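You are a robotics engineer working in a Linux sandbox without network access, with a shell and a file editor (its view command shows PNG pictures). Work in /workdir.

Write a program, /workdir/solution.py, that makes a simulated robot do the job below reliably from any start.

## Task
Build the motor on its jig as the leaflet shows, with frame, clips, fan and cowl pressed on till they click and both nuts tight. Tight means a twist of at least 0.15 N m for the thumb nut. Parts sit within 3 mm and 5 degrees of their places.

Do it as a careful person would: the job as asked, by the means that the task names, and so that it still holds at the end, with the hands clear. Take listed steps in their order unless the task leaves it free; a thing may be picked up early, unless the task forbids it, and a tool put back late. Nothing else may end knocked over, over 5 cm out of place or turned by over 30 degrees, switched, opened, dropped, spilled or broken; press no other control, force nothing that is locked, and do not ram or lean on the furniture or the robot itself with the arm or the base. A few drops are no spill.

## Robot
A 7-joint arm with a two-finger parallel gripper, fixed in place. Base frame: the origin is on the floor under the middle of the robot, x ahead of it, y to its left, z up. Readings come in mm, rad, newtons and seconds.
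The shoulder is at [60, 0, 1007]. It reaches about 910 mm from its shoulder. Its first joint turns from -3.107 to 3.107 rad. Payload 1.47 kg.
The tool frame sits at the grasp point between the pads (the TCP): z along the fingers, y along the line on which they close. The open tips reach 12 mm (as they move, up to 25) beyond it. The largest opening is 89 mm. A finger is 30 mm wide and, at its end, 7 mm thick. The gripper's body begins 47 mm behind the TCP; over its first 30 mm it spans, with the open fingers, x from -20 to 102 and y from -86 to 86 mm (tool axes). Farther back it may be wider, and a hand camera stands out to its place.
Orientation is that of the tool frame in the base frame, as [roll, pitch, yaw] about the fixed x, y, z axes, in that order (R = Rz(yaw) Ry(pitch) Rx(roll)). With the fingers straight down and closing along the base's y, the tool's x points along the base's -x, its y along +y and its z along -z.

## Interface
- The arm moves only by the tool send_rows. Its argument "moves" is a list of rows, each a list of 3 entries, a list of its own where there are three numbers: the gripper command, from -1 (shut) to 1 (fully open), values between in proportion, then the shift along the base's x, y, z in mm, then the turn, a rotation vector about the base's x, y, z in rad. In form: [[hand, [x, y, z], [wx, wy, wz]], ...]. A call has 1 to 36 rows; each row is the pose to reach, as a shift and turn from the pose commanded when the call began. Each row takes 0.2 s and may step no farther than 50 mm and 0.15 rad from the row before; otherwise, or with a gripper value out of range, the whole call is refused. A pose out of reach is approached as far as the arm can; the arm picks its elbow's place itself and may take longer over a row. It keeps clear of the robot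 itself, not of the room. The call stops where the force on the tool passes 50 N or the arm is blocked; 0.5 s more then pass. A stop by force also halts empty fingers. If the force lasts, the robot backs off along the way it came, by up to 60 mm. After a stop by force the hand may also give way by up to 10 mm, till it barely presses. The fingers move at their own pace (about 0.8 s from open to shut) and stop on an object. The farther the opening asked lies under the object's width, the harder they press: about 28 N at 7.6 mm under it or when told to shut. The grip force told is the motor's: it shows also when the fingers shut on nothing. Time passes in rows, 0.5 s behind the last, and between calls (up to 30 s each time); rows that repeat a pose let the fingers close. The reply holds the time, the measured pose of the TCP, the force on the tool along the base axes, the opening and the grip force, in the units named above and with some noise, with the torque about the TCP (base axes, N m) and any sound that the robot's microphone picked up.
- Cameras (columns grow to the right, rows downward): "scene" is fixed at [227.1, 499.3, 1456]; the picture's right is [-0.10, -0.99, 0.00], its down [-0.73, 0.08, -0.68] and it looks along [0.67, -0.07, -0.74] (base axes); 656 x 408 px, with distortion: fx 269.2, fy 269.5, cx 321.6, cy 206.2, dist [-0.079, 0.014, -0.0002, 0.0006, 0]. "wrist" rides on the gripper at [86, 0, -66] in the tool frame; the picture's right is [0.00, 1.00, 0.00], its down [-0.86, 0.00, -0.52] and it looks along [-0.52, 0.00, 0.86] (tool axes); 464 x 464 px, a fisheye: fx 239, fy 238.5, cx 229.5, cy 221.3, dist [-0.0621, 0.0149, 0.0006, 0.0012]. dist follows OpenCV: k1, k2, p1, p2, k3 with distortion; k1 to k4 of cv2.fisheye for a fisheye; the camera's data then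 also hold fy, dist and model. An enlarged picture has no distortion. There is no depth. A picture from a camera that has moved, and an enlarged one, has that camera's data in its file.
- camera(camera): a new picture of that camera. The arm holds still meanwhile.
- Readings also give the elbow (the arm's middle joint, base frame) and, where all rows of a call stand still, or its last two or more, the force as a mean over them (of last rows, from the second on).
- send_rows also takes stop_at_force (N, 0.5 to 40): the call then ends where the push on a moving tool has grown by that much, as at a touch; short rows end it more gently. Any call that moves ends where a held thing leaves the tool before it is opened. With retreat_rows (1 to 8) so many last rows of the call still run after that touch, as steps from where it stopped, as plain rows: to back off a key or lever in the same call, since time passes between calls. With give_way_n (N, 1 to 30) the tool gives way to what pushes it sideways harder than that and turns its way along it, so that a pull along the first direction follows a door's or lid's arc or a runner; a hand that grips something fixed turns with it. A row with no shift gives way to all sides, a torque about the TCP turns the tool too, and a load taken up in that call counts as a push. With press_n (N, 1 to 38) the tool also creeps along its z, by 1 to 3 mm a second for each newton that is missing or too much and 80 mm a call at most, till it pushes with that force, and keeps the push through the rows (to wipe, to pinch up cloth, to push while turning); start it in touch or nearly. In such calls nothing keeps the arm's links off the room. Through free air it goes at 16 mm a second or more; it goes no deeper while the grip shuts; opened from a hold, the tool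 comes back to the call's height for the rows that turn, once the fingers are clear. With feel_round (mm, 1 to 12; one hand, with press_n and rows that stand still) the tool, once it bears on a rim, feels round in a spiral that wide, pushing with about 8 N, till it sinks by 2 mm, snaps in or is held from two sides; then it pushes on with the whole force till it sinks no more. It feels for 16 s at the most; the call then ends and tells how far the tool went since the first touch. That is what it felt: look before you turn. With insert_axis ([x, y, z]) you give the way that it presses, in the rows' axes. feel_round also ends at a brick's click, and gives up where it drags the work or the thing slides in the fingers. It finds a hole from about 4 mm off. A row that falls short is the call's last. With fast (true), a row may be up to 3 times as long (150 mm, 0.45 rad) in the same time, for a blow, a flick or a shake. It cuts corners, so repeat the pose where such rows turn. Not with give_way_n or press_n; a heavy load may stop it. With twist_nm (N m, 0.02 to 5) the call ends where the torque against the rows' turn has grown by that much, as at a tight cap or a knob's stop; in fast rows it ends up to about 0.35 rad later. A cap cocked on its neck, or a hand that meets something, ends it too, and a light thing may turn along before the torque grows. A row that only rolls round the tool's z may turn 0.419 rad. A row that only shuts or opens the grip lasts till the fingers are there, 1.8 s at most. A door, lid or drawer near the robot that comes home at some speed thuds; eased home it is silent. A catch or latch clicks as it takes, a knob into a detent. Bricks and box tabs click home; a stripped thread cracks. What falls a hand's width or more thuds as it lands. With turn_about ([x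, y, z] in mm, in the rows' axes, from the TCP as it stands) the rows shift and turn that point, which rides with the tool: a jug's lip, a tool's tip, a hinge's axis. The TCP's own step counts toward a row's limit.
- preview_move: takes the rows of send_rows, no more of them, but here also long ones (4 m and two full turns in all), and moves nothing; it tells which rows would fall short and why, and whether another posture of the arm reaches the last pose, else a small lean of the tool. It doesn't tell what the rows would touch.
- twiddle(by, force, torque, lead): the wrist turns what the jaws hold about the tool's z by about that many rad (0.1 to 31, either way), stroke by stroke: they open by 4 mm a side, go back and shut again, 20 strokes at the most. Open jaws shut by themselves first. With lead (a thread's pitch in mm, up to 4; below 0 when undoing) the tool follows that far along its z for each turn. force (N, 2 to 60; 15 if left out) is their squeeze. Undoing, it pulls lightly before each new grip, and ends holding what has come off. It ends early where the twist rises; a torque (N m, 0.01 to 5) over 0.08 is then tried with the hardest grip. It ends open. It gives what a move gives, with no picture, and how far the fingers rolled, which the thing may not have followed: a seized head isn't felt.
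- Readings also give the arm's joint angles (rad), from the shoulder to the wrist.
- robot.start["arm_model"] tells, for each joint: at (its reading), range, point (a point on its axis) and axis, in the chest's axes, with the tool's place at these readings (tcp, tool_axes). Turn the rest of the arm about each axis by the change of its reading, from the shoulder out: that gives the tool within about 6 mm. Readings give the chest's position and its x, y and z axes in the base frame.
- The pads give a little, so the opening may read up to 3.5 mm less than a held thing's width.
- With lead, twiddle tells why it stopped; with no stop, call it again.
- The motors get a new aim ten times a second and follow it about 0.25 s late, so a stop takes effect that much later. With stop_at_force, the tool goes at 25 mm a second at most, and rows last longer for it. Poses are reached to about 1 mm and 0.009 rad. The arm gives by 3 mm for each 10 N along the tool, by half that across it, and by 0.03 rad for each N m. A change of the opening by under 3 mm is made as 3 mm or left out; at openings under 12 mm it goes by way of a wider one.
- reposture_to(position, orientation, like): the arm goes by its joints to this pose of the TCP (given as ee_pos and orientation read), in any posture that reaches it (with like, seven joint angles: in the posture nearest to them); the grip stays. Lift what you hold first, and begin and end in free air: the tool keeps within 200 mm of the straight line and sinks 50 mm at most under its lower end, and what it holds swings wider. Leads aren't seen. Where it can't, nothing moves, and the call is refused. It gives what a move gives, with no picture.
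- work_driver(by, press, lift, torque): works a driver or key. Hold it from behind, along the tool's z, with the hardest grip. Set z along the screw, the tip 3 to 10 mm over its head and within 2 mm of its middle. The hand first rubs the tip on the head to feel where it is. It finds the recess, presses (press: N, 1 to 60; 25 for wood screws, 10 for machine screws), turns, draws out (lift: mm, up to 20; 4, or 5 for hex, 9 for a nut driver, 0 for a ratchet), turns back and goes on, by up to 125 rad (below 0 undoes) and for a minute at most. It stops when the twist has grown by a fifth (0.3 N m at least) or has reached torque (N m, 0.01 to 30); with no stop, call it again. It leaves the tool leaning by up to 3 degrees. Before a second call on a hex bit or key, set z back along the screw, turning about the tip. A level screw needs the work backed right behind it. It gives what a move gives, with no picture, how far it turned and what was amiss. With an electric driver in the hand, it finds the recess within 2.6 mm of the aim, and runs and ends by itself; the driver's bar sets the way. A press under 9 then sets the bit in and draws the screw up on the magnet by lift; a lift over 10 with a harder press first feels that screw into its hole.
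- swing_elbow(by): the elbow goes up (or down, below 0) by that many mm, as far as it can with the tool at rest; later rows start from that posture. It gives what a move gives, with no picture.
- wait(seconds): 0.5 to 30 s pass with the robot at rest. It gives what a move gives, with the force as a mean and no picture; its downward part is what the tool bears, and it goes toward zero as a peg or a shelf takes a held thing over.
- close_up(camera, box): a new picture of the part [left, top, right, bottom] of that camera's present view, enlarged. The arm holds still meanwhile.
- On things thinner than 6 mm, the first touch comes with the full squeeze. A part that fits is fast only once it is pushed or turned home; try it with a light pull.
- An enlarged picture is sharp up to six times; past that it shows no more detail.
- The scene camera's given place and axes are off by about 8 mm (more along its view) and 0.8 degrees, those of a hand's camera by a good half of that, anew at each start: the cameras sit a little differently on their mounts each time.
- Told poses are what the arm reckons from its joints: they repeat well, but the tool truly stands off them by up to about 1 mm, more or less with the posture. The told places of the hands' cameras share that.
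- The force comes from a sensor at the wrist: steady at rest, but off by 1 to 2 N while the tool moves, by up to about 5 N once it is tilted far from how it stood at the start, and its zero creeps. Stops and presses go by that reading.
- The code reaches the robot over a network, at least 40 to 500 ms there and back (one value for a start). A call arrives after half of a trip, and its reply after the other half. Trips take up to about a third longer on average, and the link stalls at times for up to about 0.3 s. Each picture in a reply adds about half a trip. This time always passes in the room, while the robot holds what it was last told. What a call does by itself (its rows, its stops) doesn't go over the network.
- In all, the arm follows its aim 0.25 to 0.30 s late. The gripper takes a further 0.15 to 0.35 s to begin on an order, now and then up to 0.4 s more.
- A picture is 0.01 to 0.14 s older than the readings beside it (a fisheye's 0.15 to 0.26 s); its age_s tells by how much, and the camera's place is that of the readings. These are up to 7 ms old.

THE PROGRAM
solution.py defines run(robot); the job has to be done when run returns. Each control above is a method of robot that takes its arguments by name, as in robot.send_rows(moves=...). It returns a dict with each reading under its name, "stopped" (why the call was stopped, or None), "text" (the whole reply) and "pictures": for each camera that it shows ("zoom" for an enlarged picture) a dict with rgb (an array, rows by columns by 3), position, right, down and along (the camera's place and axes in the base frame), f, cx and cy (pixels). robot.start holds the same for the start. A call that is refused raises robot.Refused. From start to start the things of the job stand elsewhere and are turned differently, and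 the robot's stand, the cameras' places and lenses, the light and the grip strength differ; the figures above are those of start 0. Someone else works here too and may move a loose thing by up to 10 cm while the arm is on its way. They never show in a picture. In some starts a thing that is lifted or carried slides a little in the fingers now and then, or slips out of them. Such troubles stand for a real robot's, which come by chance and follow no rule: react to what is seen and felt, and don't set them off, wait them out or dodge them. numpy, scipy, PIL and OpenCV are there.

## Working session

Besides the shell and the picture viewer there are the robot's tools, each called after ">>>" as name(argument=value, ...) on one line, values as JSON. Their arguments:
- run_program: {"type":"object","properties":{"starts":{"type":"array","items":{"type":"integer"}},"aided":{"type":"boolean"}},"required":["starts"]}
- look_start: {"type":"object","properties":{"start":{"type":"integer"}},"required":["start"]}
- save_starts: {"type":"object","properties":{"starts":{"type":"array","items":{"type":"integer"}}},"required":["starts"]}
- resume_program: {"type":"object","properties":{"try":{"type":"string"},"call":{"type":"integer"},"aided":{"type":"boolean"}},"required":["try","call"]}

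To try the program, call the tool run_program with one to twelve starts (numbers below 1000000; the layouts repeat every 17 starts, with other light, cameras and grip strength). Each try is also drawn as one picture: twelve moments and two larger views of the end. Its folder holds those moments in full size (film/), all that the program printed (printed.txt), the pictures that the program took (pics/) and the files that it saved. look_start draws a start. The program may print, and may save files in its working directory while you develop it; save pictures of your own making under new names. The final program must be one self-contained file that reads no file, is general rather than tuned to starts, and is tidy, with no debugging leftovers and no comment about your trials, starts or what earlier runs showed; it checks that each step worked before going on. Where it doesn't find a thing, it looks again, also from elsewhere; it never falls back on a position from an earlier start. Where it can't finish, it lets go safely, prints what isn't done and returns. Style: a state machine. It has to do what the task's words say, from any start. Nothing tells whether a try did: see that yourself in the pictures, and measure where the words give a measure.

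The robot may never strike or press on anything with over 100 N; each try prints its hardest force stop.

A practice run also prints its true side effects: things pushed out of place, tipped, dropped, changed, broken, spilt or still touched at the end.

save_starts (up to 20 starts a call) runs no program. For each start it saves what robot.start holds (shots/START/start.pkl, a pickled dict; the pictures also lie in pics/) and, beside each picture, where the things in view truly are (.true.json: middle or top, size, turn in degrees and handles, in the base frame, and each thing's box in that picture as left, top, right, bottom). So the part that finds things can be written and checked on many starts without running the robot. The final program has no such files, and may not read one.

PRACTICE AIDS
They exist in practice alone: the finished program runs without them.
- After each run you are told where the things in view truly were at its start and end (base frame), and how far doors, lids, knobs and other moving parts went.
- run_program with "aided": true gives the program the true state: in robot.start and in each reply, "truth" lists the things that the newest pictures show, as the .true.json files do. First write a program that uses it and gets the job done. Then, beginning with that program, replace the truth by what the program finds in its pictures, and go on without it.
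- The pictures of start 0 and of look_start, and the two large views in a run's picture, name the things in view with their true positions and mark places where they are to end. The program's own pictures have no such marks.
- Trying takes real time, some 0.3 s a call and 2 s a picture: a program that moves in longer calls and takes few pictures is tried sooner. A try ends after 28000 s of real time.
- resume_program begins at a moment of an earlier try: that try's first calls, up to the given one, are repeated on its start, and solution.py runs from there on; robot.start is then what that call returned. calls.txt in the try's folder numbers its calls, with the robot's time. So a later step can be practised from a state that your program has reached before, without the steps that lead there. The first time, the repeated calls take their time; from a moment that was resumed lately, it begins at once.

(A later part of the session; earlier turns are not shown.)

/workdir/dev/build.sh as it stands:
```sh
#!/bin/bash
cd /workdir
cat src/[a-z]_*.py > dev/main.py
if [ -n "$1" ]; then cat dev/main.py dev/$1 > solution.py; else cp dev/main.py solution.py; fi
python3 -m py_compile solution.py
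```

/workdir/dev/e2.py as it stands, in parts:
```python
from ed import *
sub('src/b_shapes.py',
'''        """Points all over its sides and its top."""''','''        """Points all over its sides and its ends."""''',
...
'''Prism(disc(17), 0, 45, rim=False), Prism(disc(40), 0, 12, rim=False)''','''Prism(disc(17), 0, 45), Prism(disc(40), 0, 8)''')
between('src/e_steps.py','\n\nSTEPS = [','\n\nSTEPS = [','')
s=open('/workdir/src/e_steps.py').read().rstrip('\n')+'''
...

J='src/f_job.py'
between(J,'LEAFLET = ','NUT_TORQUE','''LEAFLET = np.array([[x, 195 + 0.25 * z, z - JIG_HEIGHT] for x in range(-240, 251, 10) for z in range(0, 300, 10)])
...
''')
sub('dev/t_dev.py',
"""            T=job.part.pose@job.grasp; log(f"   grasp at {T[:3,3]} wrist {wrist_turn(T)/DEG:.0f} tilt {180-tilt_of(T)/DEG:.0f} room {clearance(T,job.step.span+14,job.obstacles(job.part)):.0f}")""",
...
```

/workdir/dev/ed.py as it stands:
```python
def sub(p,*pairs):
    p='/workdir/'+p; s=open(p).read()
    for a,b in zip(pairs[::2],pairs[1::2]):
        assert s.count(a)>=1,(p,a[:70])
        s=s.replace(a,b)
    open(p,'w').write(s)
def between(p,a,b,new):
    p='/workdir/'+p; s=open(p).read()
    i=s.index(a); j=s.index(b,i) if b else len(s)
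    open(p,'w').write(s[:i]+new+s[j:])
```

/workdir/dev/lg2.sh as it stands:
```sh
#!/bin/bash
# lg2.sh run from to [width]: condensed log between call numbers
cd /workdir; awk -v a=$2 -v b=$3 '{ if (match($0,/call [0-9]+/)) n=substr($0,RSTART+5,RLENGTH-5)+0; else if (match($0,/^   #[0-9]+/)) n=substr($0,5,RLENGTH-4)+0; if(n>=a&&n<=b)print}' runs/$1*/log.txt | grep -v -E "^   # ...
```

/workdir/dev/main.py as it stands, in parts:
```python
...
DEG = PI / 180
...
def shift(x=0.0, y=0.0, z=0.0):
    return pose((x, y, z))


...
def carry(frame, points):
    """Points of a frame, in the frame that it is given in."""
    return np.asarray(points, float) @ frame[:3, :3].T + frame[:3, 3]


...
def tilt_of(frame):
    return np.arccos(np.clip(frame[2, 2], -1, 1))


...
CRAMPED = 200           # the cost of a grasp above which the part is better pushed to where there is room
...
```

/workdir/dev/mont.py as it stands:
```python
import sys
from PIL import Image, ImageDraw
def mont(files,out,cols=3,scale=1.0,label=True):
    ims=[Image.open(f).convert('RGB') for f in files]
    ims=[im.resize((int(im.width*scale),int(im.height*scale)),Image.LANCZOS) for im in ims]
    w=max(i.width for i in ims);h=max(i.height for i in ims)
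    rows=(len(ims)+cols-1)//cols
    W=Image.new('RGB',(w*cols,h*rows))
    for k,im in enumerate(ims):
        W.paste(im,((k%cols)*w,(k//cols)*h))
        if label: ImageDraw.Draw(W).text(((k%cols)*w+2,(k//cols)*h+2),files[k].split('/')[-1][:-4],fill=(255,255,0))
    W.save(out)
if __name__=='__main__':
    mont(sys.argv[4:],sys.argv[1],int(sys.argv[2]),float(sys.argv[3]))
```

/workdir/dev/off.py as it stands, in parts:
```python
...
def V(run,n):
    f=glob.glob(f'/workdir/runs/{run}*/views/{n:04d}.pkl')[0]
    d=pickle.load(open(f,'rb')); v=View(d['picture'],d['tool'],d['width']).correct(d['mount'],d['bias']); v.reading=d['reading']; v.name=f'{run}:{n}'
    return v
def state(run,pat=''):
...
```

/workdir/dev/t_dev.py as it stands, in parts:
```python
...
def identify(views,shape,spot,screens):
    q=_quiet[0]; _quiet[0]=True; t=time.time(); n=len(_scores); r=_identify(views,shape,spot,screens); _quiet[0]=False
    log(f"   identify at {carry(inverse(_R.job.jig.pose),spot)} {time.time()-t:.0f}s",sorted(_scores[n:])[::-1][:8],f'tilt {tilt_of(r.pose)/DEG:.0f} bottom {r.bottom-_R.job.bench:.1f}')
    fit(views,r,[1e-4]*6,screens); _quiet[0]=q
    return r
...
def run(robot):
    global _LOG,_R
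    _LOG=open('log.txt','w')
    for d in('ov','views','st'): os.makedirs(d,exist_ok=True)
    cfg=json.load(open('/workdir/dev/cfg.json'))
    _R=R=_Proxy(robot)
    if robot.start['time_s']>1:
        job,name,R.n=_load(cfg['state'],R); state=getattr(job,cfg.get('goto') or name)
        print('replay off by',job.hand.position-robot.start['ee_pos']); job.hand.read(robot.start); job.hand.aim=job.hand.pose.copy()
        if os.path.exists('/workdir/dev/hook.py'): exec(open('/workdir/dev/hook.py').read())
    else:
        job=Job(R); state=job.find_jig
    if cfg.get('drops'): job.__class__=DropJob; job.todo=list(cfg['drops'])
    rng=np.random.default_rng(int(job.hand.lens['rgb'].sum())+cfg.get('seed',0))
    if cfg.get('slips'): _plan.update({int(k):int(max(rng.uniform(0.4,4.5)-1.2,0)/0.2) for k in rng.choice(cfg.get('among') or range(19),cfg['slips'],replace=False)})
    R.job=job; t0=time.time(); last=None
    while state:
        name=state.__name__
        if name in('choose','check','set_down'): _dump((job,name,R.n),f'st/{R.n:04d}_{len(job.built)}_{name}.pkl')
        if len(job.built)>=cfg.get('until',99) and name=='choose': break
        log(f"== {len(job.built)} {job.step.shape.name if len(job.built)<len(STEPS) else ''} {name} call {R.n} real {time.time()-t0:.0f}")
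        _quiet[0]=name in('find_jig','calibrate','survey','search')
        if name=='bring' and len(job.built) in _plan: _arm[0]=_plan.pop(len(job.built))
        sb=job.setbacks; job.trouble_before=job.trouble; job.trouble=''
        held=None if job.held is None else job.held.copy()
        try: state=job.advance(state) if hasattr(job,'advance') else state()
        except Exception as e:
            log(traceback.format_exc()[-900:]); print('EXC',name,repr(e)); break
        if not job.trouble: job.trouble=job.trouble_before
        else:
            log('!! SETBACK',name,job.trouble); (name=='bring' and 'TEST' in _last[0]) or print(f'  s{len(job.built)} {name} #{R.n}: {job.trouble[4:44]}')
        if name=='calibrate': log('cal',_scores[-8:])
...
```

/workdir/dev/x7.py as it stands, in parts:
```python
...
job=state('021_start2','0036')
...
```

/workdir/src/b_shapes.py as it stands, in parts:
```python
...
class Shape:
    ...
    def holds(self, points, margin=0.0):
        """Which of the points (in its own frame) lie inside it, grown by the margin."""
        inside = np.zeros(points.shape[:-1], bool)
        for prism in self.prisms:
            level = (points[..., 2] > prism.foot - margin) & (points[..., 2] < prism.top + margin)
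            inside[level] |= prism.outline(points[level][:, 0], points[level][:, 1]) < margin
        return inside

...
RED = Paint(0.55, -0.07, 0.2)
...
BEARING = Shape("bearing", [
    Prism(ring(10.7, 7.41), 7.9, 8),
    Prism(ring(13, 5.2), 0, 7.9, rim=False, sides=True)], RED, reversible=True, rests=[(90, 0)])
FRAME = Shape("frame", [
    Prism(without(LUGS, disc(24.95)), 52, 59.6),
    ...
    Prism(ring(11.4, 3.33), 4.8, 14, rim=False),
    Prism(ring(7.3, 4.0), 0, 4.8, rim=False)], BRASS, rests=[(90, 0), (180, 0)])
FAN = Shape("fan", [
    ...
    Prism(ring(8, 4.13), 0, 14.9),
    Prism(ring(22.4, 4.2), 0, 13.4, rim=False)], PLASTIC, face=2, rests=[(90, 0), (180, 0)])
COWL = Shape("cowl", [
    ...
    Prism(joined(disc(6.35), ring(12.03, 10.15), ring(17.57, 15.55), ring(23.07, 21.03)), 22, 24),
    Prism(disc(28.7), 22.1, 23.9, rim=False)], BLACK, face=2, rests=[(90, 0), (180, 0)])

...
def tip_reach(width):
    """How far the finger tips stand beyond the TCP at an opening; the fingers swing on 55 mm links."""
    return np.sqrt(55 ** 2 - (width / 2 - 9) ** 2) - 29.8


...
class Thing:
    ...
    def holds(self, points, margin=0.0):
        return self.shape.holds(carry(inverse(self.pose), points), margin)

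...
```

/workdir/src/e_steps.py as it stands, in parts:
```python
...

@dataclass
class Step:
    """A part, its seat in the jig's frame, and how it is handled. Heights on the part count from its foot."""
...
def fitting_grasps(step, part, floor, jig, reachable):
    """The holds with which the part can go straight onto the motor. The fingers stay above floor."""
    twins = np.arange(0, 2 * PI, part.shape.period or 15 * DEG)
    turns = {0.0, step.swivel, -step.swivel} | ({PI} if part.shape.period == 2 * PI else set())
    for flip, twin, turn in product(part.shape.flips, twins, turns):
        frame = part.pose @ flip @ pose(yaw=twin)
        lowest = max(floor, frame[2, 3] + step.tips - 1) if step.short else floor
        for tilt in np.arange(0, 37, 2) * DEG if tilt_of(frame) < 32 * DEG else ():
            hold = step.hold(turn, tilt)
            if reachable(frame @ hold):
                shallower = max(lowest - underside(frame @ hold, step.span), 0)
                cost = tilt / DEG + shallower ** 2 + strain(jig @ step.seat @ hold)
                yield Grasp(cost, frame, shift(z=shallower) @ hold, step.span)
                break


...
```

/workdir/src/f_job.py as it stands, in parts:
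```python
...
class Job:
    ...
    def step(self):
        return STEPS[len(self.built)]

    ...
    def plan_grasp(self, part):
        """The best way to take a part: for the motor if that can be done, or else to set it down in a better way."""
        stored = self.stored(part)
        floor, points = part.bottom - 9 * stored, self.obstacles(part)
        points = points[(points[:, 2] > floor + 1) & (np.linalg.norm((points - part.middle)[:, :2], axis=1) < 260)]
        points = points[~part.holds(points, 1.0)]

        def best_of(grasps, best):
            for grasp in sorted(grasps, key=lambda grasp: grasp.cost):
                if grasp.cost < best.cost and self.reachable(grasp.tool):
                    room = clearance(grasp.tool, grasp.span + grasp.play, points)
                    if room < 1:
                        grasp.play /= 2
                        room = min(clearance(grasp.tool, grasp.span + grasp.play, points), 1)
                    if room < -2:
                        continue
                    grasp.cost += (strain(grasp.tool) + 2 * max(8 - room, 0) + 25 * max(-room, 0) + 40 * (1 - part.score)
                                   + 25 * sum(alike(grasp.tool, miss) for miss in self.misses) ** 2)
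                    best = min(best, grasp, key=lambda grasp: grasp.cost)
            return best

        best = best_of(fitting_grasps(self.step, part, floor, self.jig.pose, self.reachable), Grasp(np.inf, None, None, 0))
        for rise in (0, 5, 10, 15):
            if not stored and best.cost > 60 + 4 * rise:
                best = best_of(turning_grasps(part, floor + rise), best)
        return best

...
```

```bash
cd /workdir/dev; cat > p1.py <<'E'
from ed import *
sub('dev/t_dev.py','''    R.job=job; t0''','''    nudges=set(rng.choice([3,4,7,8,9,10,11,12,14,15,16,17,18],cfg.get('nudges',0),replace=False).tolist()); cramped=CRAMPED
    R.job=job; t0''','''        sb=job.setbacks;''','''        CRAMPED=cramped
        if name=='choose' and len(job.built) in nudges and (job.setbacks or len(job.built) not in _plan): nudges.remove(len(job.built)); CRAMPED=-1
        sb=job.setbacks;''','global _LOG,_R','global _LOG,_R,CRAMPED')
E
PYTHONPATH=. python3 p1.py; ./build.sh t_dev.py; echo '{"until":99,"slips":5,"nudges":2}' > cfg.json; python3 x7.py | cut -c1-130 | head -8
```

```text
sleeve   (90, 0)      cost 42 span 14.9 tilt 20 wrist -47 tip h 5.8 under 0.0 len 5 to 0 slant 70 drop 0.0 tip own [-0. -2. 16.] 1
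magnet   (90, 0)      cost 59 span 54.0 tilt 20 wrist -6 tip h 5.8 under 0.0 len 24 to 90 slant 70 drop 0.0 tip own [ 2. 16. 27.] 
magnet   (-90, 0)     cost 36 span 40.1 tilt 30 wrist 83 tip h 8.2 under 0.0 len 17 to 0 slant 60 drop 0.0 tip own [ 0. 16. 19.] 4
brush    (0, 90)      cost 48 span 14.5 tilt 20 wrist 40 tip h 5.8 under 0.0 len 3 to 0 slant 70 drop 1.2 tip own [-1.  0. 15.] 1.
clip     (90, 0)      cost 35 span 19.1 tilt 20 wrist -47 tip h 5.8 under 0.0 len 12 to 0 slant 70 drop 0.0 tip own [ 0. -1. 17.] 
clip     (0, 90)      cost 36 span 12.8 tilt 20 wrist 40 tip h 5.8 under 0.0 len 12 to 0 slant 70 drop 0.0 tip own [ 4. -0. 21.] 0
clip     (180, 0)     cost 60 span 19.1 tilt 25 wrist -47 tip h 7.0 under -0.0 len 12 to 90 slant 65 drop 0.0 tip own [ 0.  8. 10.
thumb nut(90, 0)      cost 37 span 22.8 tilt 20 wrist -47 tip h 5.8 under 0.0 len 10 to 0 slant 70 drop 0.0 tip own [ 0. -6. 17.] 
```

>>> run_program(starts=[33,34,35,36,37,38,39,40])

```text
start 33: the program ran to its end; ended at 1896 s after 694 calls; force stops 0; side effects: none; picture: runs/029_start33/film.png
truly, at the start (base frame, mm): drive end shield middle [344.0, 318.0, 752.0], turned -35.0 degrees; small ball bearing middle [765.0, 197.0, 762.0], turned -45.0 degrees; small ball bearing middle [804.0, 158.0, 762.0], turned -45.0 degrees; curved magnet middle [250.0, 376.0, 767.0], turned -64.0 degrees; curved magnet middle [399.0, 418.0, 767.0], turned 139.0 degrees; small armature middle [400.0, 520.0, 821.0], turned -45.0 degrees; brush plate middle [861.0, 101.0, 764.0], turned -45.0 degrees; small carbon brush middle [597.0, 51.0, 747.0], turned -48.0 degrees; spacer sleeve middle [702.0, 100.0, 750.0], turned -80.0 degrees; small carbon brush middle [575.0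, 73.0, 747.0], turned -14.0 degrees; spacer sleeve middle [663.0, -87.0, 750.0], turned -60.0 degrees; fan end shield middle [479.0, 358.0, 748.0], turned -38.0 degrees; motor frame middle [592.0, 404.0, 795.0], turned -25.0 degrees; brush clip middle [481.0, 99.0, 748.0], turned -50.0 degrees; thumb nut middle [703.0, -9.0, 747.0], turned -50.0 degrees; brush clip middle [585.0, 17.0, 748.0], turned -26.0 degrees
truly, at the end (base frame, mm): drive end shield middle [594.0, 255.0, 786.0], turned -45.0 degrees; brush plate middle [595.0, 255.0, 850.0], turned -45.0 degrees; spacer sleeve middle [564.0, 285.0, 860.0], turned 163.0 degrees; fan end shield middle [594.0, 255.0, 878.0], turned 135.0 degrees; motor frame middle [594.0, 255.0, 839.0], turned -45.0 degrees; thumb nut middle [625.0, 224.0, 889.0], turned -120.0 degrees; brush clip middle [609.0, 269.0, 859.0], turned -45.0 degrees; thumb nut middle [564.0, 285.0, 889.0], turned -85.0 degrees; cooling fan middle [595.0, 255.0, 891.0], turned -43.0 degrees; fan cowl middle [594.0, 255.0, 894.0], turned -90.0 degrees; leaflet middle [819.0, 433.0, 873.0], turned -50.0 degrees
test drop step 3 magnet call 122 row 8/40
  step 3 done after 1 setbacks
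test drop step 5 armature call 182 row 16/33
  s5 approach #209: armature is not where it was
  step 5 done after 4 setbacks
test drop step 6 brush plate call 254 row 14/35
  step 6 done after 1 setbacks
test drop step 7 brush call 290 row 13/27
  step 7 done after 1 setbacks
  nudge 318
  step 8 done after 1 setbacks
test drop step 11 sleeve call 402 row 5/27
  step 11 done after 1 setbacks
  nudge 451
  step 12 done after 2 setbacks
  s14 approach #539: fan end shield is not where it was
  step 14 done after 1 setbacks
The motor is built.
built 19 real 1584

start 34: the program ran to its end; ended at 1730 s after 688 calls; force stops 1, the hardest at 53 N; side effects: none; picture: runs/029_start34/film.png
truly, at the start (base frame, mm): drive end shield middle [334.0, 317.0, 752.0], turned -24.0 degrees; small ball bearing middle [765.0, 197.0, 762.0], turned -45.0 degrees; small ball bearing middle [804.0, 159.0, 762.0], turned -43.0 degrees; curved magnet middle [297.0, 513.0, 767.0], turned -61.0 degrees; curved magnet middle [380.0, 438.0, 767.0], turned 177.0 degrees; small armature middle [400.0, 520.0, 821.0], turned -45.0 degrees; brush plate middle [861.0, 101.0, 764.0], turned -45.0 degrees; small carbon brush middle [577.0, 80.0, 747.0], turned -69.0 degrees; spacer sleeve middle [763.0, -39.0, 750.0], turned -66.0 degrees; small carbon brush middle [595.0, 8.0, 747.0], turned -24.0 degrees; spacer sleeve middle [747.0, -102.0, 750.0], turned -66.0 degrees; fan end shield middle [433.0, 361.0, 748.0], turned -45.0 degrees; motor frame middle [506.0, 427.0, 795.0], turned -19.0 degrees; brush clip middle [508.0, 115.0, 748.0], turned -36.0 degrees; thumb nut middle [695.0, -2.0, 747.0], turned -30.0 degrees; brush clip middle [644.0, 37.0, 748.0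], turned -32.0 degrees
truly, at the end (base frame, mm): drive end shield middle [595.0, 254.0, 786.0], turned -45.0 degrees; brush plate middle [595.0, 254.0, 850.0], turned -46.0 degrees; spacer sleeve middle [565.0, 284.0, 860.0], turned -126.0 degrees; fan end shield middle [595.0, 254.0, 878.0], turned -46.0 degrees; motor frame middle [595.0, 254.0, 839.0], turned -46.0 degrees; thumb nut middle [565.0, 285.0, 889.0], turned -172.0 degrees; thumb nut middle [625.0, 223.0, 889.0], turned -144.0 degrees; cooling fan middle [595.0, 254.0, 891.0], turned -54.0 degrees; fan cowl middle [595.0, 254.0, 894.0], turned -85.0 degrees; leaflet middle [817.0, 447.0, 873.0], turned -50.0 degrees
test drop step 4 magnet call 151 row 12/35
  step 4 done after 3 setbacks
test drop step 5 armature call 206 row 1/33
  s5 bring #211: armature does not show in the fingers
  step 5 done after 2 setbacks
test drop step 7 brush call 275 row 7/29
  step 7 done after 1 setbacks
  step 8 done after 1 setbacks
  nudge 344
  step 9 done after 1 setbacks
  s11 insert #416: sleeve does not go in
  step 11 done after 1 setbacks
test drop step 12 sleeve call 443 row 13/47
  step 12 done after 1 setbacks
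test drop step 15 thumb nut call 520 row 8/31
  step 15 done after 1 setbacks
  step 16 done after 2 setbacks
The motor is built.
built 19 real 1466

start 35: the program ran to its end; ended at 1624 s after 626 calls; force stops 0; side effects: none; picture: runs/029_start35/film.png
truly, at the start (base frame, mm): drive end shield middle [404.0, 265.0, 752.0], turned -58.0 degrees; small ball bearing middle [765.0, 197.0, 762.0], turned -45.0 degrees; small ball bearing middle [804.0, 158.0, 762.0], turned -45.0 degrees; curved magnet middle [314.0, 364.0, 767.0], turned -17.0 degrees; curved magnet middle [266.0, 403.0, 767.0], turned 165.0 degrees; small armature middle [400.0, 520.0, 821.0], turned -45.0 degrees; brush plate middle [861.0, 101.0, 764.0], turned -45.0 degrees; small carbon brush middle [575.0, 20.0, 747.0], turned -67.0 degrees; spacer sleeve middle [630.0, -58.0, 750.0], turned -42.0 degrees; small carbon brush middle [542.0, 54.0, 747.0], turned -39.0 degrees; spacer sleeve middle [743.0, -76.0, 750.0], turned -48.0 degrees; fan end shield middle [408.0, 385.0, 748.0], turned -46.0 degrees; motor frame middle [495.0, 436.0, 795.0], turned -59.0 degrees; brush clip middle [593.0, 100.0, 748.0], turned -10.0 degrees; thumb nut middle [697.0, -2.0, 747.0], turned -42.0 degrees; brush clip middle [630.0, 115.0, 748.0], turned -24.0 degrees
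truly, at the end (base frame, mm): drive end shield middle [594.0, 255.0, 786.0], turned 134.0 degrees; brush plate middle [593.0, 255.0, 850.0], turned -46.0 degrees; fan end shield middle [594.0, 254.0, 878.0], turned 134.0 degrees; motor frame middle [594.0, 255.0, 839.0], turned 134.0 degrees; thumb nut middle [564.0, 285.0, 889.0], turned -128.0 degrees; thumb nut middle [624.0, 224.0, 889.0], turned -98.0 degrees; cooling fan middle [594.0, 255.0, 891.0], turned -73.0 degrees; fan cowl middle [594.0, 254.0, 894.0], turned -97.0 degrees; leaflet middle [751.0, 428.0, 873.0], turned -39.0 degrees
test drop step 0 drive end shield call 50 row 5/36
  step 0 done after 1 setbacks
test drop step 2 frame call 104 row 8/37
  step 2 done after 1 setbacks
test drop step 3 magnet call 144 row 11/50
  step 3 done after 1 setbacks
  s4 approach #176: magnet is not where it was
  step 4 done after 2 setbacks
test drop step 6 brush plate call 245 row 8/35
  step 6 done after 2 setbacks
  nudge 368
  step 11 done after 1 setbacks
  nudge 460
  s15 bring #478: thumb nut was lost or held up on the way
  step 15 done after 2 setbacks
test drop step 18 cowl call 589 row 6/33
  step 18 done after 1 setbacks
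The motor is built.
built 19 real 1349

start 36: the program ran to its end; ended at 1481 s after 577 calls; force stops 0; side effects: none; picture: runs/029_start36/film.png
truly, at the start (base frame, mm): drive end shield middle [341.0, 290.0, 752.0], turned -25.0 degrees; small ball bearing middle [765.0, 197.0, 762.0], turned -45.0 degrees; small ball bearing middle [804.0, 158.0, 762.0], turned -45.0 degrees; curved magnet middle [272.0, 496.0, 767.0], turned -17.0 degrees; curved magnet middle [321.0, 425.0, 767.0], turned 131.0 degrees; small armature middle [400.0, 520.0, 821.0], turned -45.0 degrees; brush plate middle [861.0, 101.0, 764.0], turned -45.0 degrees; spacer sleeve middle [652.0, 132.0, 750.0], turned -15.0 degrees; spacer sleeve middle [666.0, -86.0, 750.0], turned -35.0 degrees; fan end shield middle [459.0, 370.0, 748.0], turned -43.0 degrees; motor frame middle [599.0, 382.0, 795.0], turned -29.0 degrees; thumb nut middle [690.0, 23.0, 747.0], turned -58.0 degrees; thumb nut middle [763.0, -60.0, 747.0], turned -52.0 degrees; cooling fan middle [532.0, 132.0, 747.0], turned -65.0 degrees; fan cowl middle [756.0, 68.0, 752.0], turned -54.0 degrees
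truly, at the end (base frame, mm): drive end shield middle [595.0, 254.0, 786.0], turned -46.0 degrees; brush plate middle [596.0, 254.0, 850.0], turned -46.0 degrees; fan end shield middle [596.0, 254.0, 878.0], turned -46.0 degrees; motor frame middle [595.0, 254.0, 839.0], turned -46.0 degrees; thumb nut middle [565.0, 285.0, 889.0], turned -130.0 degrees; thumb nut middle [625.0, 223.0, 889.0], turned -122.0 degrees; cooling fan middle [596.0, 254.0, 891.0], turned -124.0 degrees; fan cowl middle [596.0, 254.0, 894.0], turned -99.0 degrees; leaflet middle [817.0, 470.0, 873.0], turned -42.0 degrees
test drop step 0 drive end shield call 49 row 0/22
  step 0 done after 1 setbacks
test drop step 1 bearing call 82 row 9/22
  step 1 done after 1 setbacks
test drop step 9 clip call 256 row 1/25
  nudge 265
  step 9 done after 2 setbacks
test drop step 10 clip call 302 row 15/25
  step 10 done after 2 setbacks
  nudge 349
  step 11 done after 1 setbacks
test drop step 13 bearing call 403 row 12/32
  step 13 done after 1 setbacks
The motor is built.
built 19 real 1346

start 37: the program ran to its end; ended at 1908 s after 669 calls; force stops 0; side effects: none; picture: runs/029_start37/film.png
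truly, at the start (base frame, mm): drive end shield middle [426.0, 229.0, 752.0], turned -41.0 degrees; small ball bearing middle [765.0, 197.0, 762.0], turned -45.0 degrees; small ball bearing middle [804.0, 158.0, 762.0], turned -45.0 degrees; curved magnet middle [326.0, 266.0, 767.0], turned -68.0 degrees; curved magnet middle [359.0, 420.0, 767.0], turned 161.0 degrees; small armature middle [400.0, 520.0, 821.0], turned -45.0 degrees; brush plate middle [861.0, 101.0, 764.0], turned -45.0 degrees; small carbon brush middle [534.0, 86.0, 747.0], turned -41.0 degrees; spacer sleeve middle [696.0, 100.0, 750.0], turned -44.0 degrees; small carbon brush middle [643.0, 14.0, 747.0], turned -69.0 degrees; spacer sleeve middle [668.0, -13.0, 750.0], turned -73.0 degrees; fan end shield middle [488.0, 404.0, 748.0], turned -44.0 degrees; motor frame middle [605.0, 408.0, 795.0], turned -38.0 degrees; brush clip middle [541.0, 174.0, 748.0], turned -55.0 degrees; thumb nut middle [700.0, 26.0, 747.0], turned -47.0 degrees; brush clip middle [612.0, 103.0, 748.0], turned -71.0 degrees
truly, at the end (base frame, mm): drive end shield middle [595.0, 254.0, 786.0], turned -46.0 degrees; brush plate middle [596.0, 254.0, 850.0], turned -46.0 degrees; spacer sleeve middle [566.0, 285.0, 860.0], turned 7.0 degrees; fan end shield middle [595.0, 254.0, 878.0], turned -46.0 degrees; motor frame middle [595.0, 254.0, 839.0], turned -46.0 degrees; brush clip middle [581.0, 240.0, 859.0], turned -46.0 degrees; thumb nut middle [625.0, 223.0, 889.0], turned -42.0 degrees; thumb nut middle [565.0, 285.0, 889.0], turned -116.0 degrees; cooling fan middle [595.0, 254.0, 891.0], turned -76.0 degrees; fan cowl middle [595.0, 254.0, 894.0], turned -99.0 degrees; leaflet middle [706.0,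 552.0, 873.0], turned -52.0 degrees
  nudge 106
  step 3 done after 1 setbacks
  s4 set_down #151: magnet does not show in the fingers
test drop step 4 magnet call 172 row 3/41
  step 4 done after 4 setbacks
  nudge 282
  step 8 done after 1 setbacks
test drop step 9 clip call 318 row 5/25
  s9 approach #329: clip is not where it was
  step 9 done after 2 setbacks
  step 10 done after 1 setbacks
test drop step 11 sleeve call 403 row 2/33
  step 11 done after 1 setbacks
  step 12 done after 1 setbacks
test drop step 15 thumb nut call 508 row 7/33
  step 15 done after 1 setbacks
test drop step 16 thumb nut call 560 row 1/34
  step 16 done after 1 setbacks
  s18 bring #646: cowl does not show in the fingers
  step 18 done after 1 setbacks
The motor is built.
built 19 real 1454

start 38: the program ran to its end; ended at 1525 s after 621 calls; force stops 0; side effects: none; picture: runs/029_start38/film.png
truly, at the start (base frame, mm): drive end shield middle [442.0, 211.0, 752.0], turned -15.0 degrees; small ball bearing middle [765.0, 197.0, 762.0], turned -45.0 degrees; small ball bearing middle [804.0, 158.0, 762.0], turned -45.0 degrees; curved magnet middle [271.0, 309.0, 767.0], turned -33.0 degrees; curved magnet middle [334.0, 466.0, 767.0], turned 160.0 degrees; small armature middle [400.0, 520.0, 821.0], turned -45.0 degrees; brush plate middle [861.0, 101.0, 764.0], turned -45.0 degrees; small carbon brush middle [596.0, 40.0, 747.0], turned -40.0 degrees; spacer sleeve middle [630.0, -24.0, 750.0], turned -65.0 degrees; small carbon brush middle [600.0, 6.0, 747.0], turned -47.0 degrees; spacer sleeve middle [717.0, -113.0, 750.0], turned -24.0 degrees; fan end shield middle [420.0, 392.0, 748.0], turned -55.0 degrees; motor frame middle [563.0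, 416.0, 795.0], turned -68.0 degrees; brush clip middle [492.0, 105.0, 748.0], turned -34.0 degrees; thumb nut middle [678.0, 15.0, 747.0], turned -36.0 degrees; brush clip middle [540.0, 68.0, 748.0], turned -55.0 degrees
truly, at the end (base frame, mm): drive end shield middle [595.0, 255.0, 786.0], turned -46.0 degrees; brush plate middle [594.0, 255.0, 850.0], turned -46.0 degrees; spacer sleeve middle [565.0, 285.0, 860.0], turned -102.0 degrees; spacer sleeve middle [625.0, 224.0, 860.0], turned -56.0 degrees; fan end shield middle [595.0, 255.0, 878.0], turned 135.0 degrees; motor frame middle [595.0, 255.0, 839.0], turned 135.0 degrees; thumb nut middle [565.0, 285.0, 889.0], turned -108.0 degrees; brush clip middle [580.0, 241.0, 859.0], turned -45.0 degrees; thumb nut middle [625.0, 224.0, 889.0], turned -128.0 degrees; cooling fan middle [595.0, 255.0, 891.0], turned -109.0 degrees; fan cowl middle [595.0, 255.0, 894.0], turned -104.0 degrees; leaflet middle [751.0, 458.0, 873.0], turned -45.0 degrees
test drop step 0 drive end shield call 49 row 0/17
  s0 approach #60: drive end shield is not where it was
  step 0 done after 2 setbacks
test drop step 1 bearing call 93 row 5/22
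  step 1 done after 1 setbacks
test drop step 2 frame call 127 row 0/35
  step 2 done after 1 setbacks
test drop step 3 magnet call 168 row 8/33
  step 3 done after 1 setbacks
  nudge 198
  s4 set_down #217: magnet was lost or held up on the way
  step 4 done after 3 setbacks
test drop step 6 brush plate call 295 row 0/34
  step 6 done after 1 setbacks
  nudge 412
  step 11 done after 1 setbacks
The motor is built.
built 19 real 1322

start 39: the program ran to its end; ended at 1712 s after 664 calls; force stops 0; side effects: none; picture: runs/029_start39/film.png
truly, at the start (base frame, mm): drive end shield middle [337.0, 320.0, 752.0], turned -36.0 degrees; small ball bearing middle [765.0, 197.0, 762.0], turned -45.0 degrees; small ball bearing middle [804.0, 158.0, 762.0], turned -45.0 degrees; curved magnet middle [253.0, 429.0, 767.0], turned -28.0 degrees; curved magnet middle [396.0, 421.0, 767.0], turned 131.0 degrees; small armature middle [400.0, 520.0, 821.0], turned -45.0 degrees; brush plate middle [861.0, 101.0, 764.0], turned -45.0 degrees; small carbon brush middle [653.0, 110.0, 747.0], turned -28.0 degrees; spacer sleeve middle [695.0, 115.0, 750.0], turned -43.0 degrees; small carbon brush middle [569.0, 54.0, 747.0], turned -13.0 degrees; spacer sleeve middle [829.0, -35.0, 750.0], turned -81.0 degrees; fan end shield middle [460.0, 348.0, 748.0], turned -39.0 degrees; motor frame middle [526.0, 434.0, 795.0], turned -59.0 degrees; brush clip middle [634.0, 144.0, 748.0], turned -54.0 degrees; thumb nut middle [693.0, 1.0, 747.0], turned -57.0 degrees; brush clip middle [679.0, 179.0, 748.0], turned -69.0 degrees
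truly, at the end (base frame, mm): drive end shield middle [594.0, 255.0, 786.0], turned -46.0 degrees; brush plate middle [595.0, 254.0, 850.0], turned -46.0 degrees; spacer sleeve middle [624.0, 224.0, 860.0], turned -103.0 degrees; spacer sleeve middle [565.0, 285.0, 860.0], turned -135.0 degrees; fan end shield middle [595.0, 255.0, 878.0], turned 134.0 degrees; motor frame middle [594.0, 255.0, 839.0], turned 134.0 degrees; brush clip middle [580.0, 240.0, 859.0], turned -46.0 degrees; thumb nut middle [564.0, 286.0, 889.0], turned -130.0 degrees; thumb nut middle [624.0, 224.0, 889.0], turned -117.0 degrees; cooling fan middle [594.0, 255.0, 891.0], turned 1.0 degrees; fan cowl middle [595.0, 255.0, 894.0], turned -124.0 degrees; leaflet middle [737.0, 481.0, 873.0], turned -44.0 degrees
test drop step 1 bearing call 71 row 2/22
  step 1 done after 1 setbacks
test drop step 7 brush call 215 row 0/26
  step 7 done after 1 setbacks
test drop step 8 brush call 266 row 9/30
  step 8 done after 2 setbacks
  step 10 done after 1 setbacks
  nudge 374
  step 12 done after 1 setbacks
test drop step 16 thumb nut call 501 row 0/37
  step 16 done after 1 setbacks
test drop step 17 fan call 555 row 15/25
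  step 17 done after 3 setbacks
  nudge 624
  step 18 done after 1 setbacks
The motor is built.
built 19 real 1457

start 40: the program ran to its end; ended at 927 s after 533 calls; force stops 0; side effects: none; picture: runs/029_start40/film.png
truly, at the start (base frame, mm): drive end shield middle [361.0, 283.0, 752.0], turned -51.0 degrees; small ball bearing middle [765.0, 197.0, 762.0], turned -45.0 degrees; small ball bearing middle [804.0, 158.0, 762.0], turned -45.0 degrees; curved magnet middle [263.0, 474.0, 767.0], turned -46.0 degrees; curved magnet middle [280.0, 360.0, 767.0], turned 147.0 degrees; small armature middle [400.0, 520.0, 821.0], turned -45.0 degrees; brush plate middle [861.0, 101.0, 764.0], turned -45.0 degrees; small carbon brush middle [499.0, 112.0, 747.0], turned -43.0 degrees; spacer sleeve middle [620.0, -35.0, 750.0], turned -56.0 degrees; small carbon brush middle [509.0, 80.0, 747.0], turned -41.0 degrees; spacer sleeve middle [687.0, -86.0, 750.0], turned -38.0 degrees; fan end shield middle [447.0, 365.0, 748.0], turned -75.0 degrees; motor frame middle [586.0, 412.0, 795.0], turned -30.0 degrees; brush clip middle [690.0, 150.0, 748.0], turned -24.0 degrees; thumb nut middle [705.0, -10.0, 747.0], turned -27.0 degrees; brush clip middle [569.0, 66.0, 748.0], turned -65.0 degrees
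truly, at the end (base frame, mm): drive end shield middle [594.0, 255.0, 786.0], turned 135.0 degrees; small ball bearing middle [773.0, 201.0, 760.0], turned -51.0 degrees; small ball bearing middle [807.0, 166.0, 760.0], turned -23.0 degrees; curved magnet middle [263.0, 474.0, 767.0], turned -46.0 degrees; curved magnet middle [280.0, 360.0, 767.0], turned 147.0 degrees; small armature middle [400.0, 520.0, 821.0], turned -45.0 degrees; brush plate middle [861.0, 101.0, 764.0], turned -45.0 degrees; small carbon brush middle [499.0, 112.0, 747.0], turned -43.0 degrees; spacer sleeve middle [620.0, -35.0, 750.0], turned -56.0 degrees; small carbon brush middle [509.0, 80.0, 747.0], turned -41.0 degrees; spacer sleeve middle [687.0, -86.0, 750.0], turned -38.0 degrees; fan end shield middle [447.0, 365.0, 748.0], turned -75.0 degrees; motor frame middle [586.0, 412.0, 795.0], turned -30.0 degrees; brush clip middle [690.0, 150.0, 748.0], turned -24.0 degrees; thumb nut middle [705.0, -10.0, 747.0], turned -27.0 degrees; brush clip middle [569.0, 66.0, 748.0], turned -65.0 degrees
test drop step 1 bearing call 68 row 0/22
  s1 pick #136: fingers did not close on the bearing
  s1 approach #217: bearing is not where it was
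  s1 choose #294: earing is to be had
  s1 choose #375: earing is to be had
  s1 choose #454: earing is to be had
  s1 choose #531: earing is to be had
Not done: bearing, frame, magnet, magnet, armature, brush plate, brush, brush, clip, clip, sleeve, sleeve, bearing, fan end shield, thumb nut, thumb nut, fan, cowl ().
built 1 real 755
```

```bash
cd /workdir; dev/lg2.sh 029_start40 62 225 170 | grep -v -E "^ #.*(reposture|out of reach)" | head -70; python3 dev/mont.py pics/m.png 4 0.55 $(ls runs/029_start40/ov/* | awk -F/ '{n=substr($NF,1,4)+0; if(n>=70&&n<=150)print}' | head -12)
```

```text
 fit 0063_6_driveend s0.82 n228 J[ 0.15 -0.27 0.19] yaw-0.3 up[-0. 0.28]
 fit 0063_8_driveend s0.82 n228 J[ 0.14 -0.27 0.19] yaw-0.3 up[0. 0.28]
== 0 drive end shield count_in call 63 real 173
 grasp at [763.77 194.16 786.64] wrist -0 tilt 4 room 8 cost 16 span 26.0
 fit 0065_9_bearing s0.95 n153 J[161.77 80.49 -15.63] yaw60.3 up[0. 0.02]
 #66 6 {'stop': 6} t147 p[161.4 79.5 13. ] F[-0.3 0.2 0.4] w37.5
== 1 bearing bring call 68 real 179
!! TEST DROP at row 0 of 22
!! SETBACK bring the bearing was lost or held up on the way
 slip [0. 0. 0.] [ 0. -0. -0.]
== 1 bearing search call 71 real 182
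 identify at [173.25 87.17 -33.61] 3s [0.37, 0.32, 0.31, 0.31, 0.31, 0.31, 0.29, 0.28] tilt 9 bottom 12.8
 fit 0077_1_bearing s0.33 n324 J[164.21 91.01 -19.13] yaw44.6 up[ 8.82 -1.74]
 identify at [157.31 92.39 -33.61] 4s [0.42, 0.4, 0.39, 0.38, 0.32, 0.32, 0.3, 0.29] tilt 93 bottom 0.2
 fit 0081_3_bearing s0.30 n188 J[160.02 97.44 -20.42] yaw161.7 up[17.94 54.34]
 identify at [146.51 96.64 -33.61] 4s [0.3, 0.29, 0.29, 0.27, 0.27, 0.26, 0.26, 0.26] tilt 1 bottom 14.1
 fit 0091_5_bearing s0.29 n320 J[163.16 90.87 -19.68] yaw45.7 up[-0.97 0.49]
== 1 bearing survey call 107 real 224
fan 0.87 [711. 89.] | clip 0.86 [690. 148.] | clip 0.83 [569. 66.] | fan end 0.82 [448. 363.] | sleeve 0.82 [619. -36.] | thumb n 0.81 [705. -10.] | thumb n 0.81 [817. -2
 grasp at [799.29 158.29 788.61] wrist -42 tilt 14 room 7 cost 38 span 26.0
 fit 0133_6_bearing s0.95 n155 J[216.67 80.64 -15.63] yaw15.3 up[0.02 0.01]
 #135 6 {'stop': 6} t262 p[211.9 79.4 14.7] F[0. 0.1 0.4] w38.4
!! SETBACK pick the fingers did not close on the bearing
== 1 bearing search call 137 real 246
 identify at [223.08 90.62 -33.61] 3s [0.51, 0.39, 0.38, 0.36, 0.34, 0.34, 0.32, 0.32] tilt 16 bottom 8.8
 fit 0143_8_bearing s0.38 n314 J[211.58 92.4 -21.63] yaw37.3 up[ 1.99 -15.78]
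 identify at [207.2 85.23 -33.61] 3s [0.36, 0.33, 0.32, 0.32, 0.32, 0.31, 0.31, 0.3] tilt 10 bottom 10.7
 fit 0147_0_bearing s0.33 n318 J[211.66 91.82 -21.08] yaw40.5 up[-1.08 -9.58]
 identify at [172.18 88.23 -33.61] 3s [0.39, 0.36, 0.36, 0.32, 0.32, 0.31, 0.31, 0.3] tilt 96 bottom 0.4
 fit 0151_2_bearing s0.31 n196 J[166.78 94.77 -19.91] yaw159.8 up[19.72 53.5 ]
 identify at [156.24 93.45 -33.61] 3s [0.41, 0.4, 0.38, 0.36, 0.34, 0.3, 0.28, 0.28] tilt 94 bottom 0.3
 fit 0155_4_bearing s0.36 n292 J[160.39 97.05 -20.22] yaw161.5 up[18.09 54.22]
 identify at [145.46 95.58 -33.61] 7s [0.29, 0.28, 0.28, 0.28, 0.26, 0.26, 0.26, 0.25] tilt 4 bottom 2.2
 fit 0161_6_bearing s0.27 n316 J[164.57 89.68 -31.01] yaw45.3 up[-0.04 -3.56]
 identify at [211.21 98.05 -33.61] 4s [0.54, 0.52, 0.42, 0.4, 0.4, 0.4, 0.36, 0.34] tilt 14 bottom 11.5
 fit 0165_8_bearing s0.40 n315 J[211.61 92.84 -19.3 ] yaw40.8 up[ -3.31 -13.91]
 identify at [196.4 89.48 -33.61] 3s [0.39, 0.35, 0.33, 0.32, 0.31, 0.31, 0.3, 0.3] tilt 1 bottom 14.3
 fit 0169_0_bearing s0.33 n319 J[211.27 91.24 -19.44] yaw49.0 up[1.15 0.5 ]
== 1 bearing survey call 189 real 321
fan 0.87 [711. 89.] | clip 0.86 [690. 148.] | clip 0.83 [569. 66.] | fan end 0.82 [448. 363.] | sleeve 0.82 [619. -36.] | thumb n 0.81 [705. -10.] | thumb n 0.81 [817. -2
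 grasp at [804.15 165.53 788.25] wrist 32 tilt 14 room 2 cost 62 span 26.0
 fit 0217_1_bearing s0.32 n155 J[212.91 92.9 -16.07] yaw90.3 up[0.02 0.01]
!! SETBACK approach the bearing is not where it was
== 1 bearing search call 218 real 347
 identify at [223.08 90.62 -33.61] 6s [0.44, 0.43, 0.41, 0.39, 0.38, 0.36, 0.34, 0.32] tilt 89 bottom -0.2
 fit 0224_3_bearing s0.36 n162 J[212.82 86.9 -21.2 ] yaw-141.6 up[-35.58 44.89]
```

View /workdir/pics/m.png

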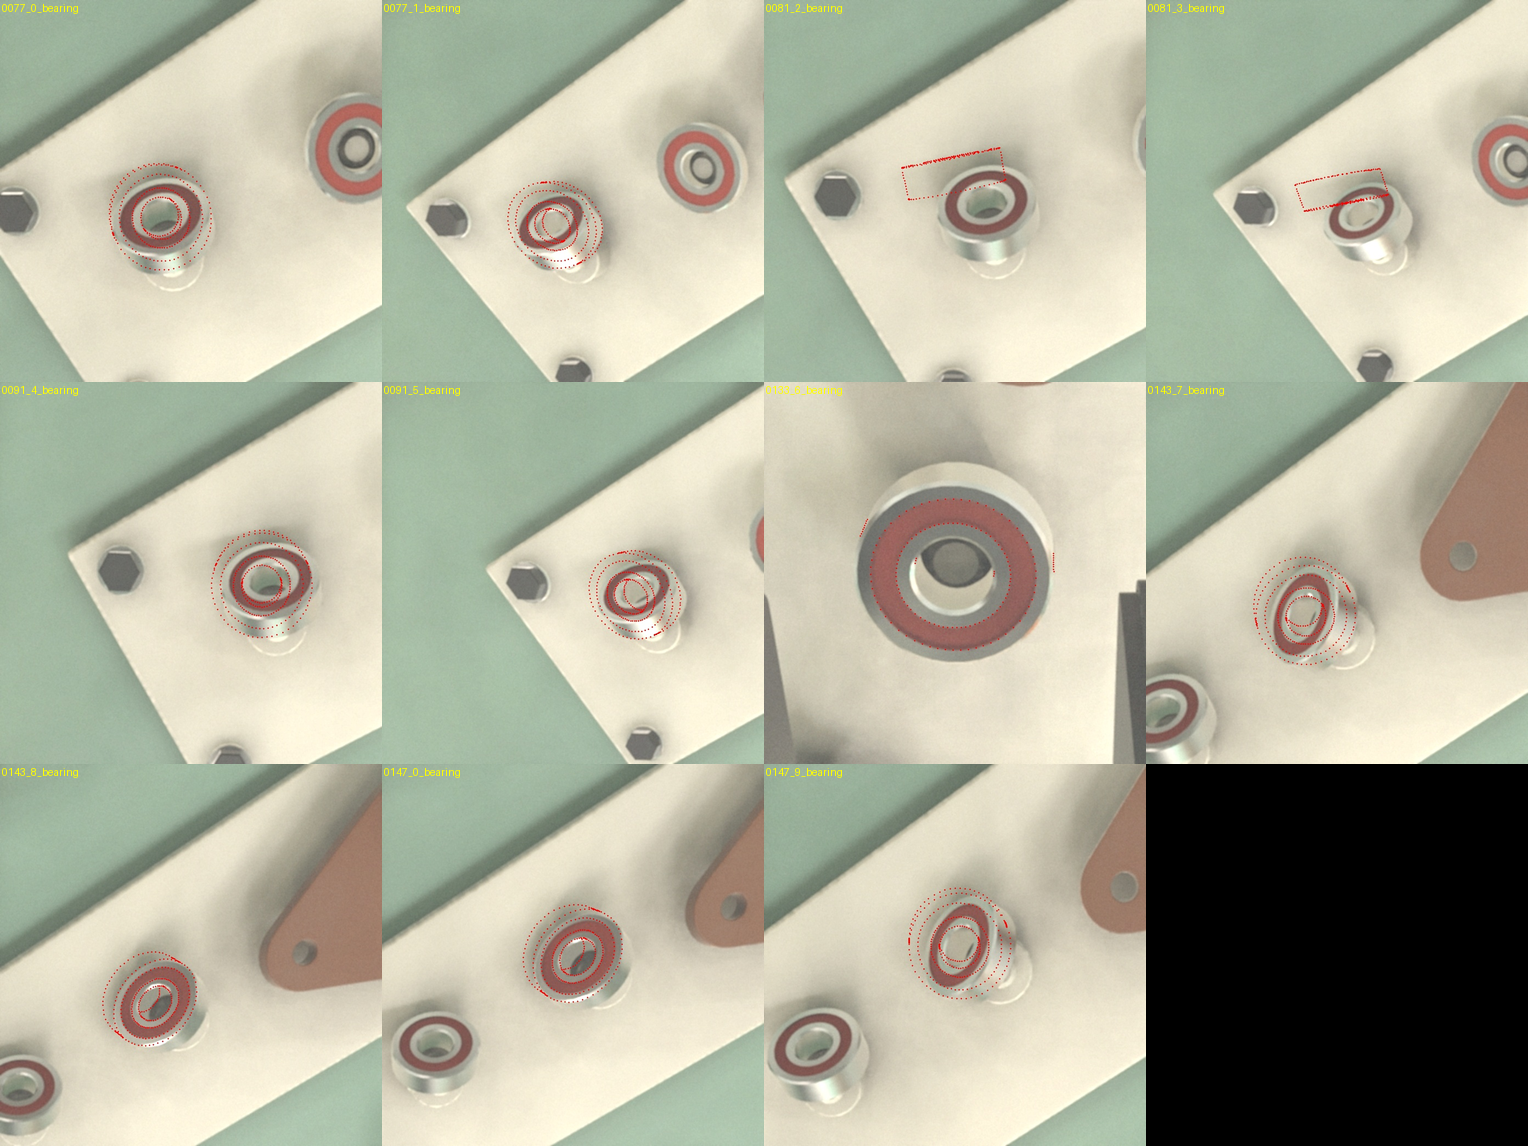

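```bash
cd /workdir/dev; cat > p1.py <<'E'
from ed import *
sub('src/b_shapes.py','sides=True)], RED, reversible=True, rests=[(90, 0)])','sides=True)], RED, reversible=True,\n    rests=[(90, 0), (45, 0), (-45, 0)])',
'BRASS, rests=[(90, 0), (180, 0)]','BRASS, rests=ALL_ROUND','PLASTIC, face=2, rests=[(90, 0), (180, 0)]','PLASTIC, face=2, rests=ALL_ROUND',
'BLACK, face=2, rests=[(90, 0), (180, 0)]','BLACK, face=2, rests=ALL_ROUND',
'''LUGS = ''','''ALL_ROUND = [(45, 0), (90, 0), (135, 0), (180, 0)]
LUGS = ''')
sub('src/e_steps.py','''                yield Grasp(cost, frame, shift(z=shallower) @ hold, step.span)
''','''                if shallower <= max(part.shape.face.top - step.tips - LEAST_BITE, 0):
                    yield Grasp(cost, frame, shift(z=shallower) @ hold, step.span)
''','''@dataclass
class Grasp:''','''LEAST_BITE = 3.2        # how far the pads have to reach down a part's side


@dataclass
class Grasp:''')
sub('src/f_job.py','''        for rise in (0, 5, 10, 15):
            if not stored and best.cost > 60 + 4 * rise:
''','''        for rise in () if stored and best.hold is not None else (0, 5, 10, 15):
            if best.cost > 60 + 4 * rise:
''')
E
PYTHONPATH=. python3 p1.py; ./build.sh t_dev.py; python3 x10.py . 029_start40 | sort -k2 -n | head -12
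cat > x20.py <<'E'
from off import *
run='029_start40'
job=state(run,'0063'); job.hand.robot=None
for t in job.loose:
    if t.shape is BEARING:
        g=job.plan_grasp(t); print(t.middle,g.cost,g.rest is not None, 180-tilt_of(g.tool)/DEG,g.drop,carry(g.hold,(0,0,tip_reach(g.span))))
job.loose=[t for t in job.loose if t.shape is not BEARING]
for n,sp in ((77,(173.25,87.17,-33.61)),(143,(223.08,90.62,-33.61))):
    t=identify([V(run,n-2),V(run,n)],BEARING,carry(job.jig.pose,sp),[])
    t.pose=min((t.pose @ flip for flip in BEARING.flips), key=tilt_of)
    print(t.score,tilt_of(t.pose)/DEG,t.bottom-job.bench,[round(o.holds(t.cloud,-2).mean(),2) for o in job.holders])
    g=job.plan_grasp(t); print(t.middle,g.cost,g.rest is not None, 180-tilt_of(g.tool)/DEG,g.drop,g.span,g.play,carry(g.hold,(0,0,tip_reach(g.span))),g.rest is not None and tilt_of(g.rest)/DEG)
E
python3 x20.py
```

```text
6 6
0 77 bearing s0.65 c0.00 p0.18 t50 b7.5
0 81 bearing s0.65 c0.00 p0.17 t50 b7.1
0 143 bearing s0.65 c0.00 p0.25 t51 b7.3
0 147 bearing s0.66 c0.00 p0.30 t51 b6.4
0 165 bearing s0.67 c0.00 p0.24 t50 b7.0
[803.91 155.63 766.07] 75.36185902200457 True 9.999999999999886 6.294926240099805 [-4.   -0.01 -3.11]
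[765.26 194.56 766.07] 16.165236340199797 False 3.9999999999999716 0.0 [0.21 0.   3.58]
0.6508253740407441 50.24310530471301 7.534742631786912 [np.float64(0.0), np.float64(0.05), np.float64(0.0), np.float64(0.0)]
[773.94 199.54 760.39] 68.48727716542055 True 14.756894695286832 0.6485397364505445 25.996611507776528 12.0 [  0.62 -17.65  13.61] 1.2074182697257333e-06
0.6479357555494424 50.57200661030119 7.270671485214848 [np.float64(0.04), np.float64(0.0), np.float64(0.0), np.float64(0.0)]
[807.13 165.57 760.14] 115.40658880832248 True 29.427993389698713 0 25.996829382812052 12.0 [-0.09  2.94 -8.22] 89.99999999999999
```

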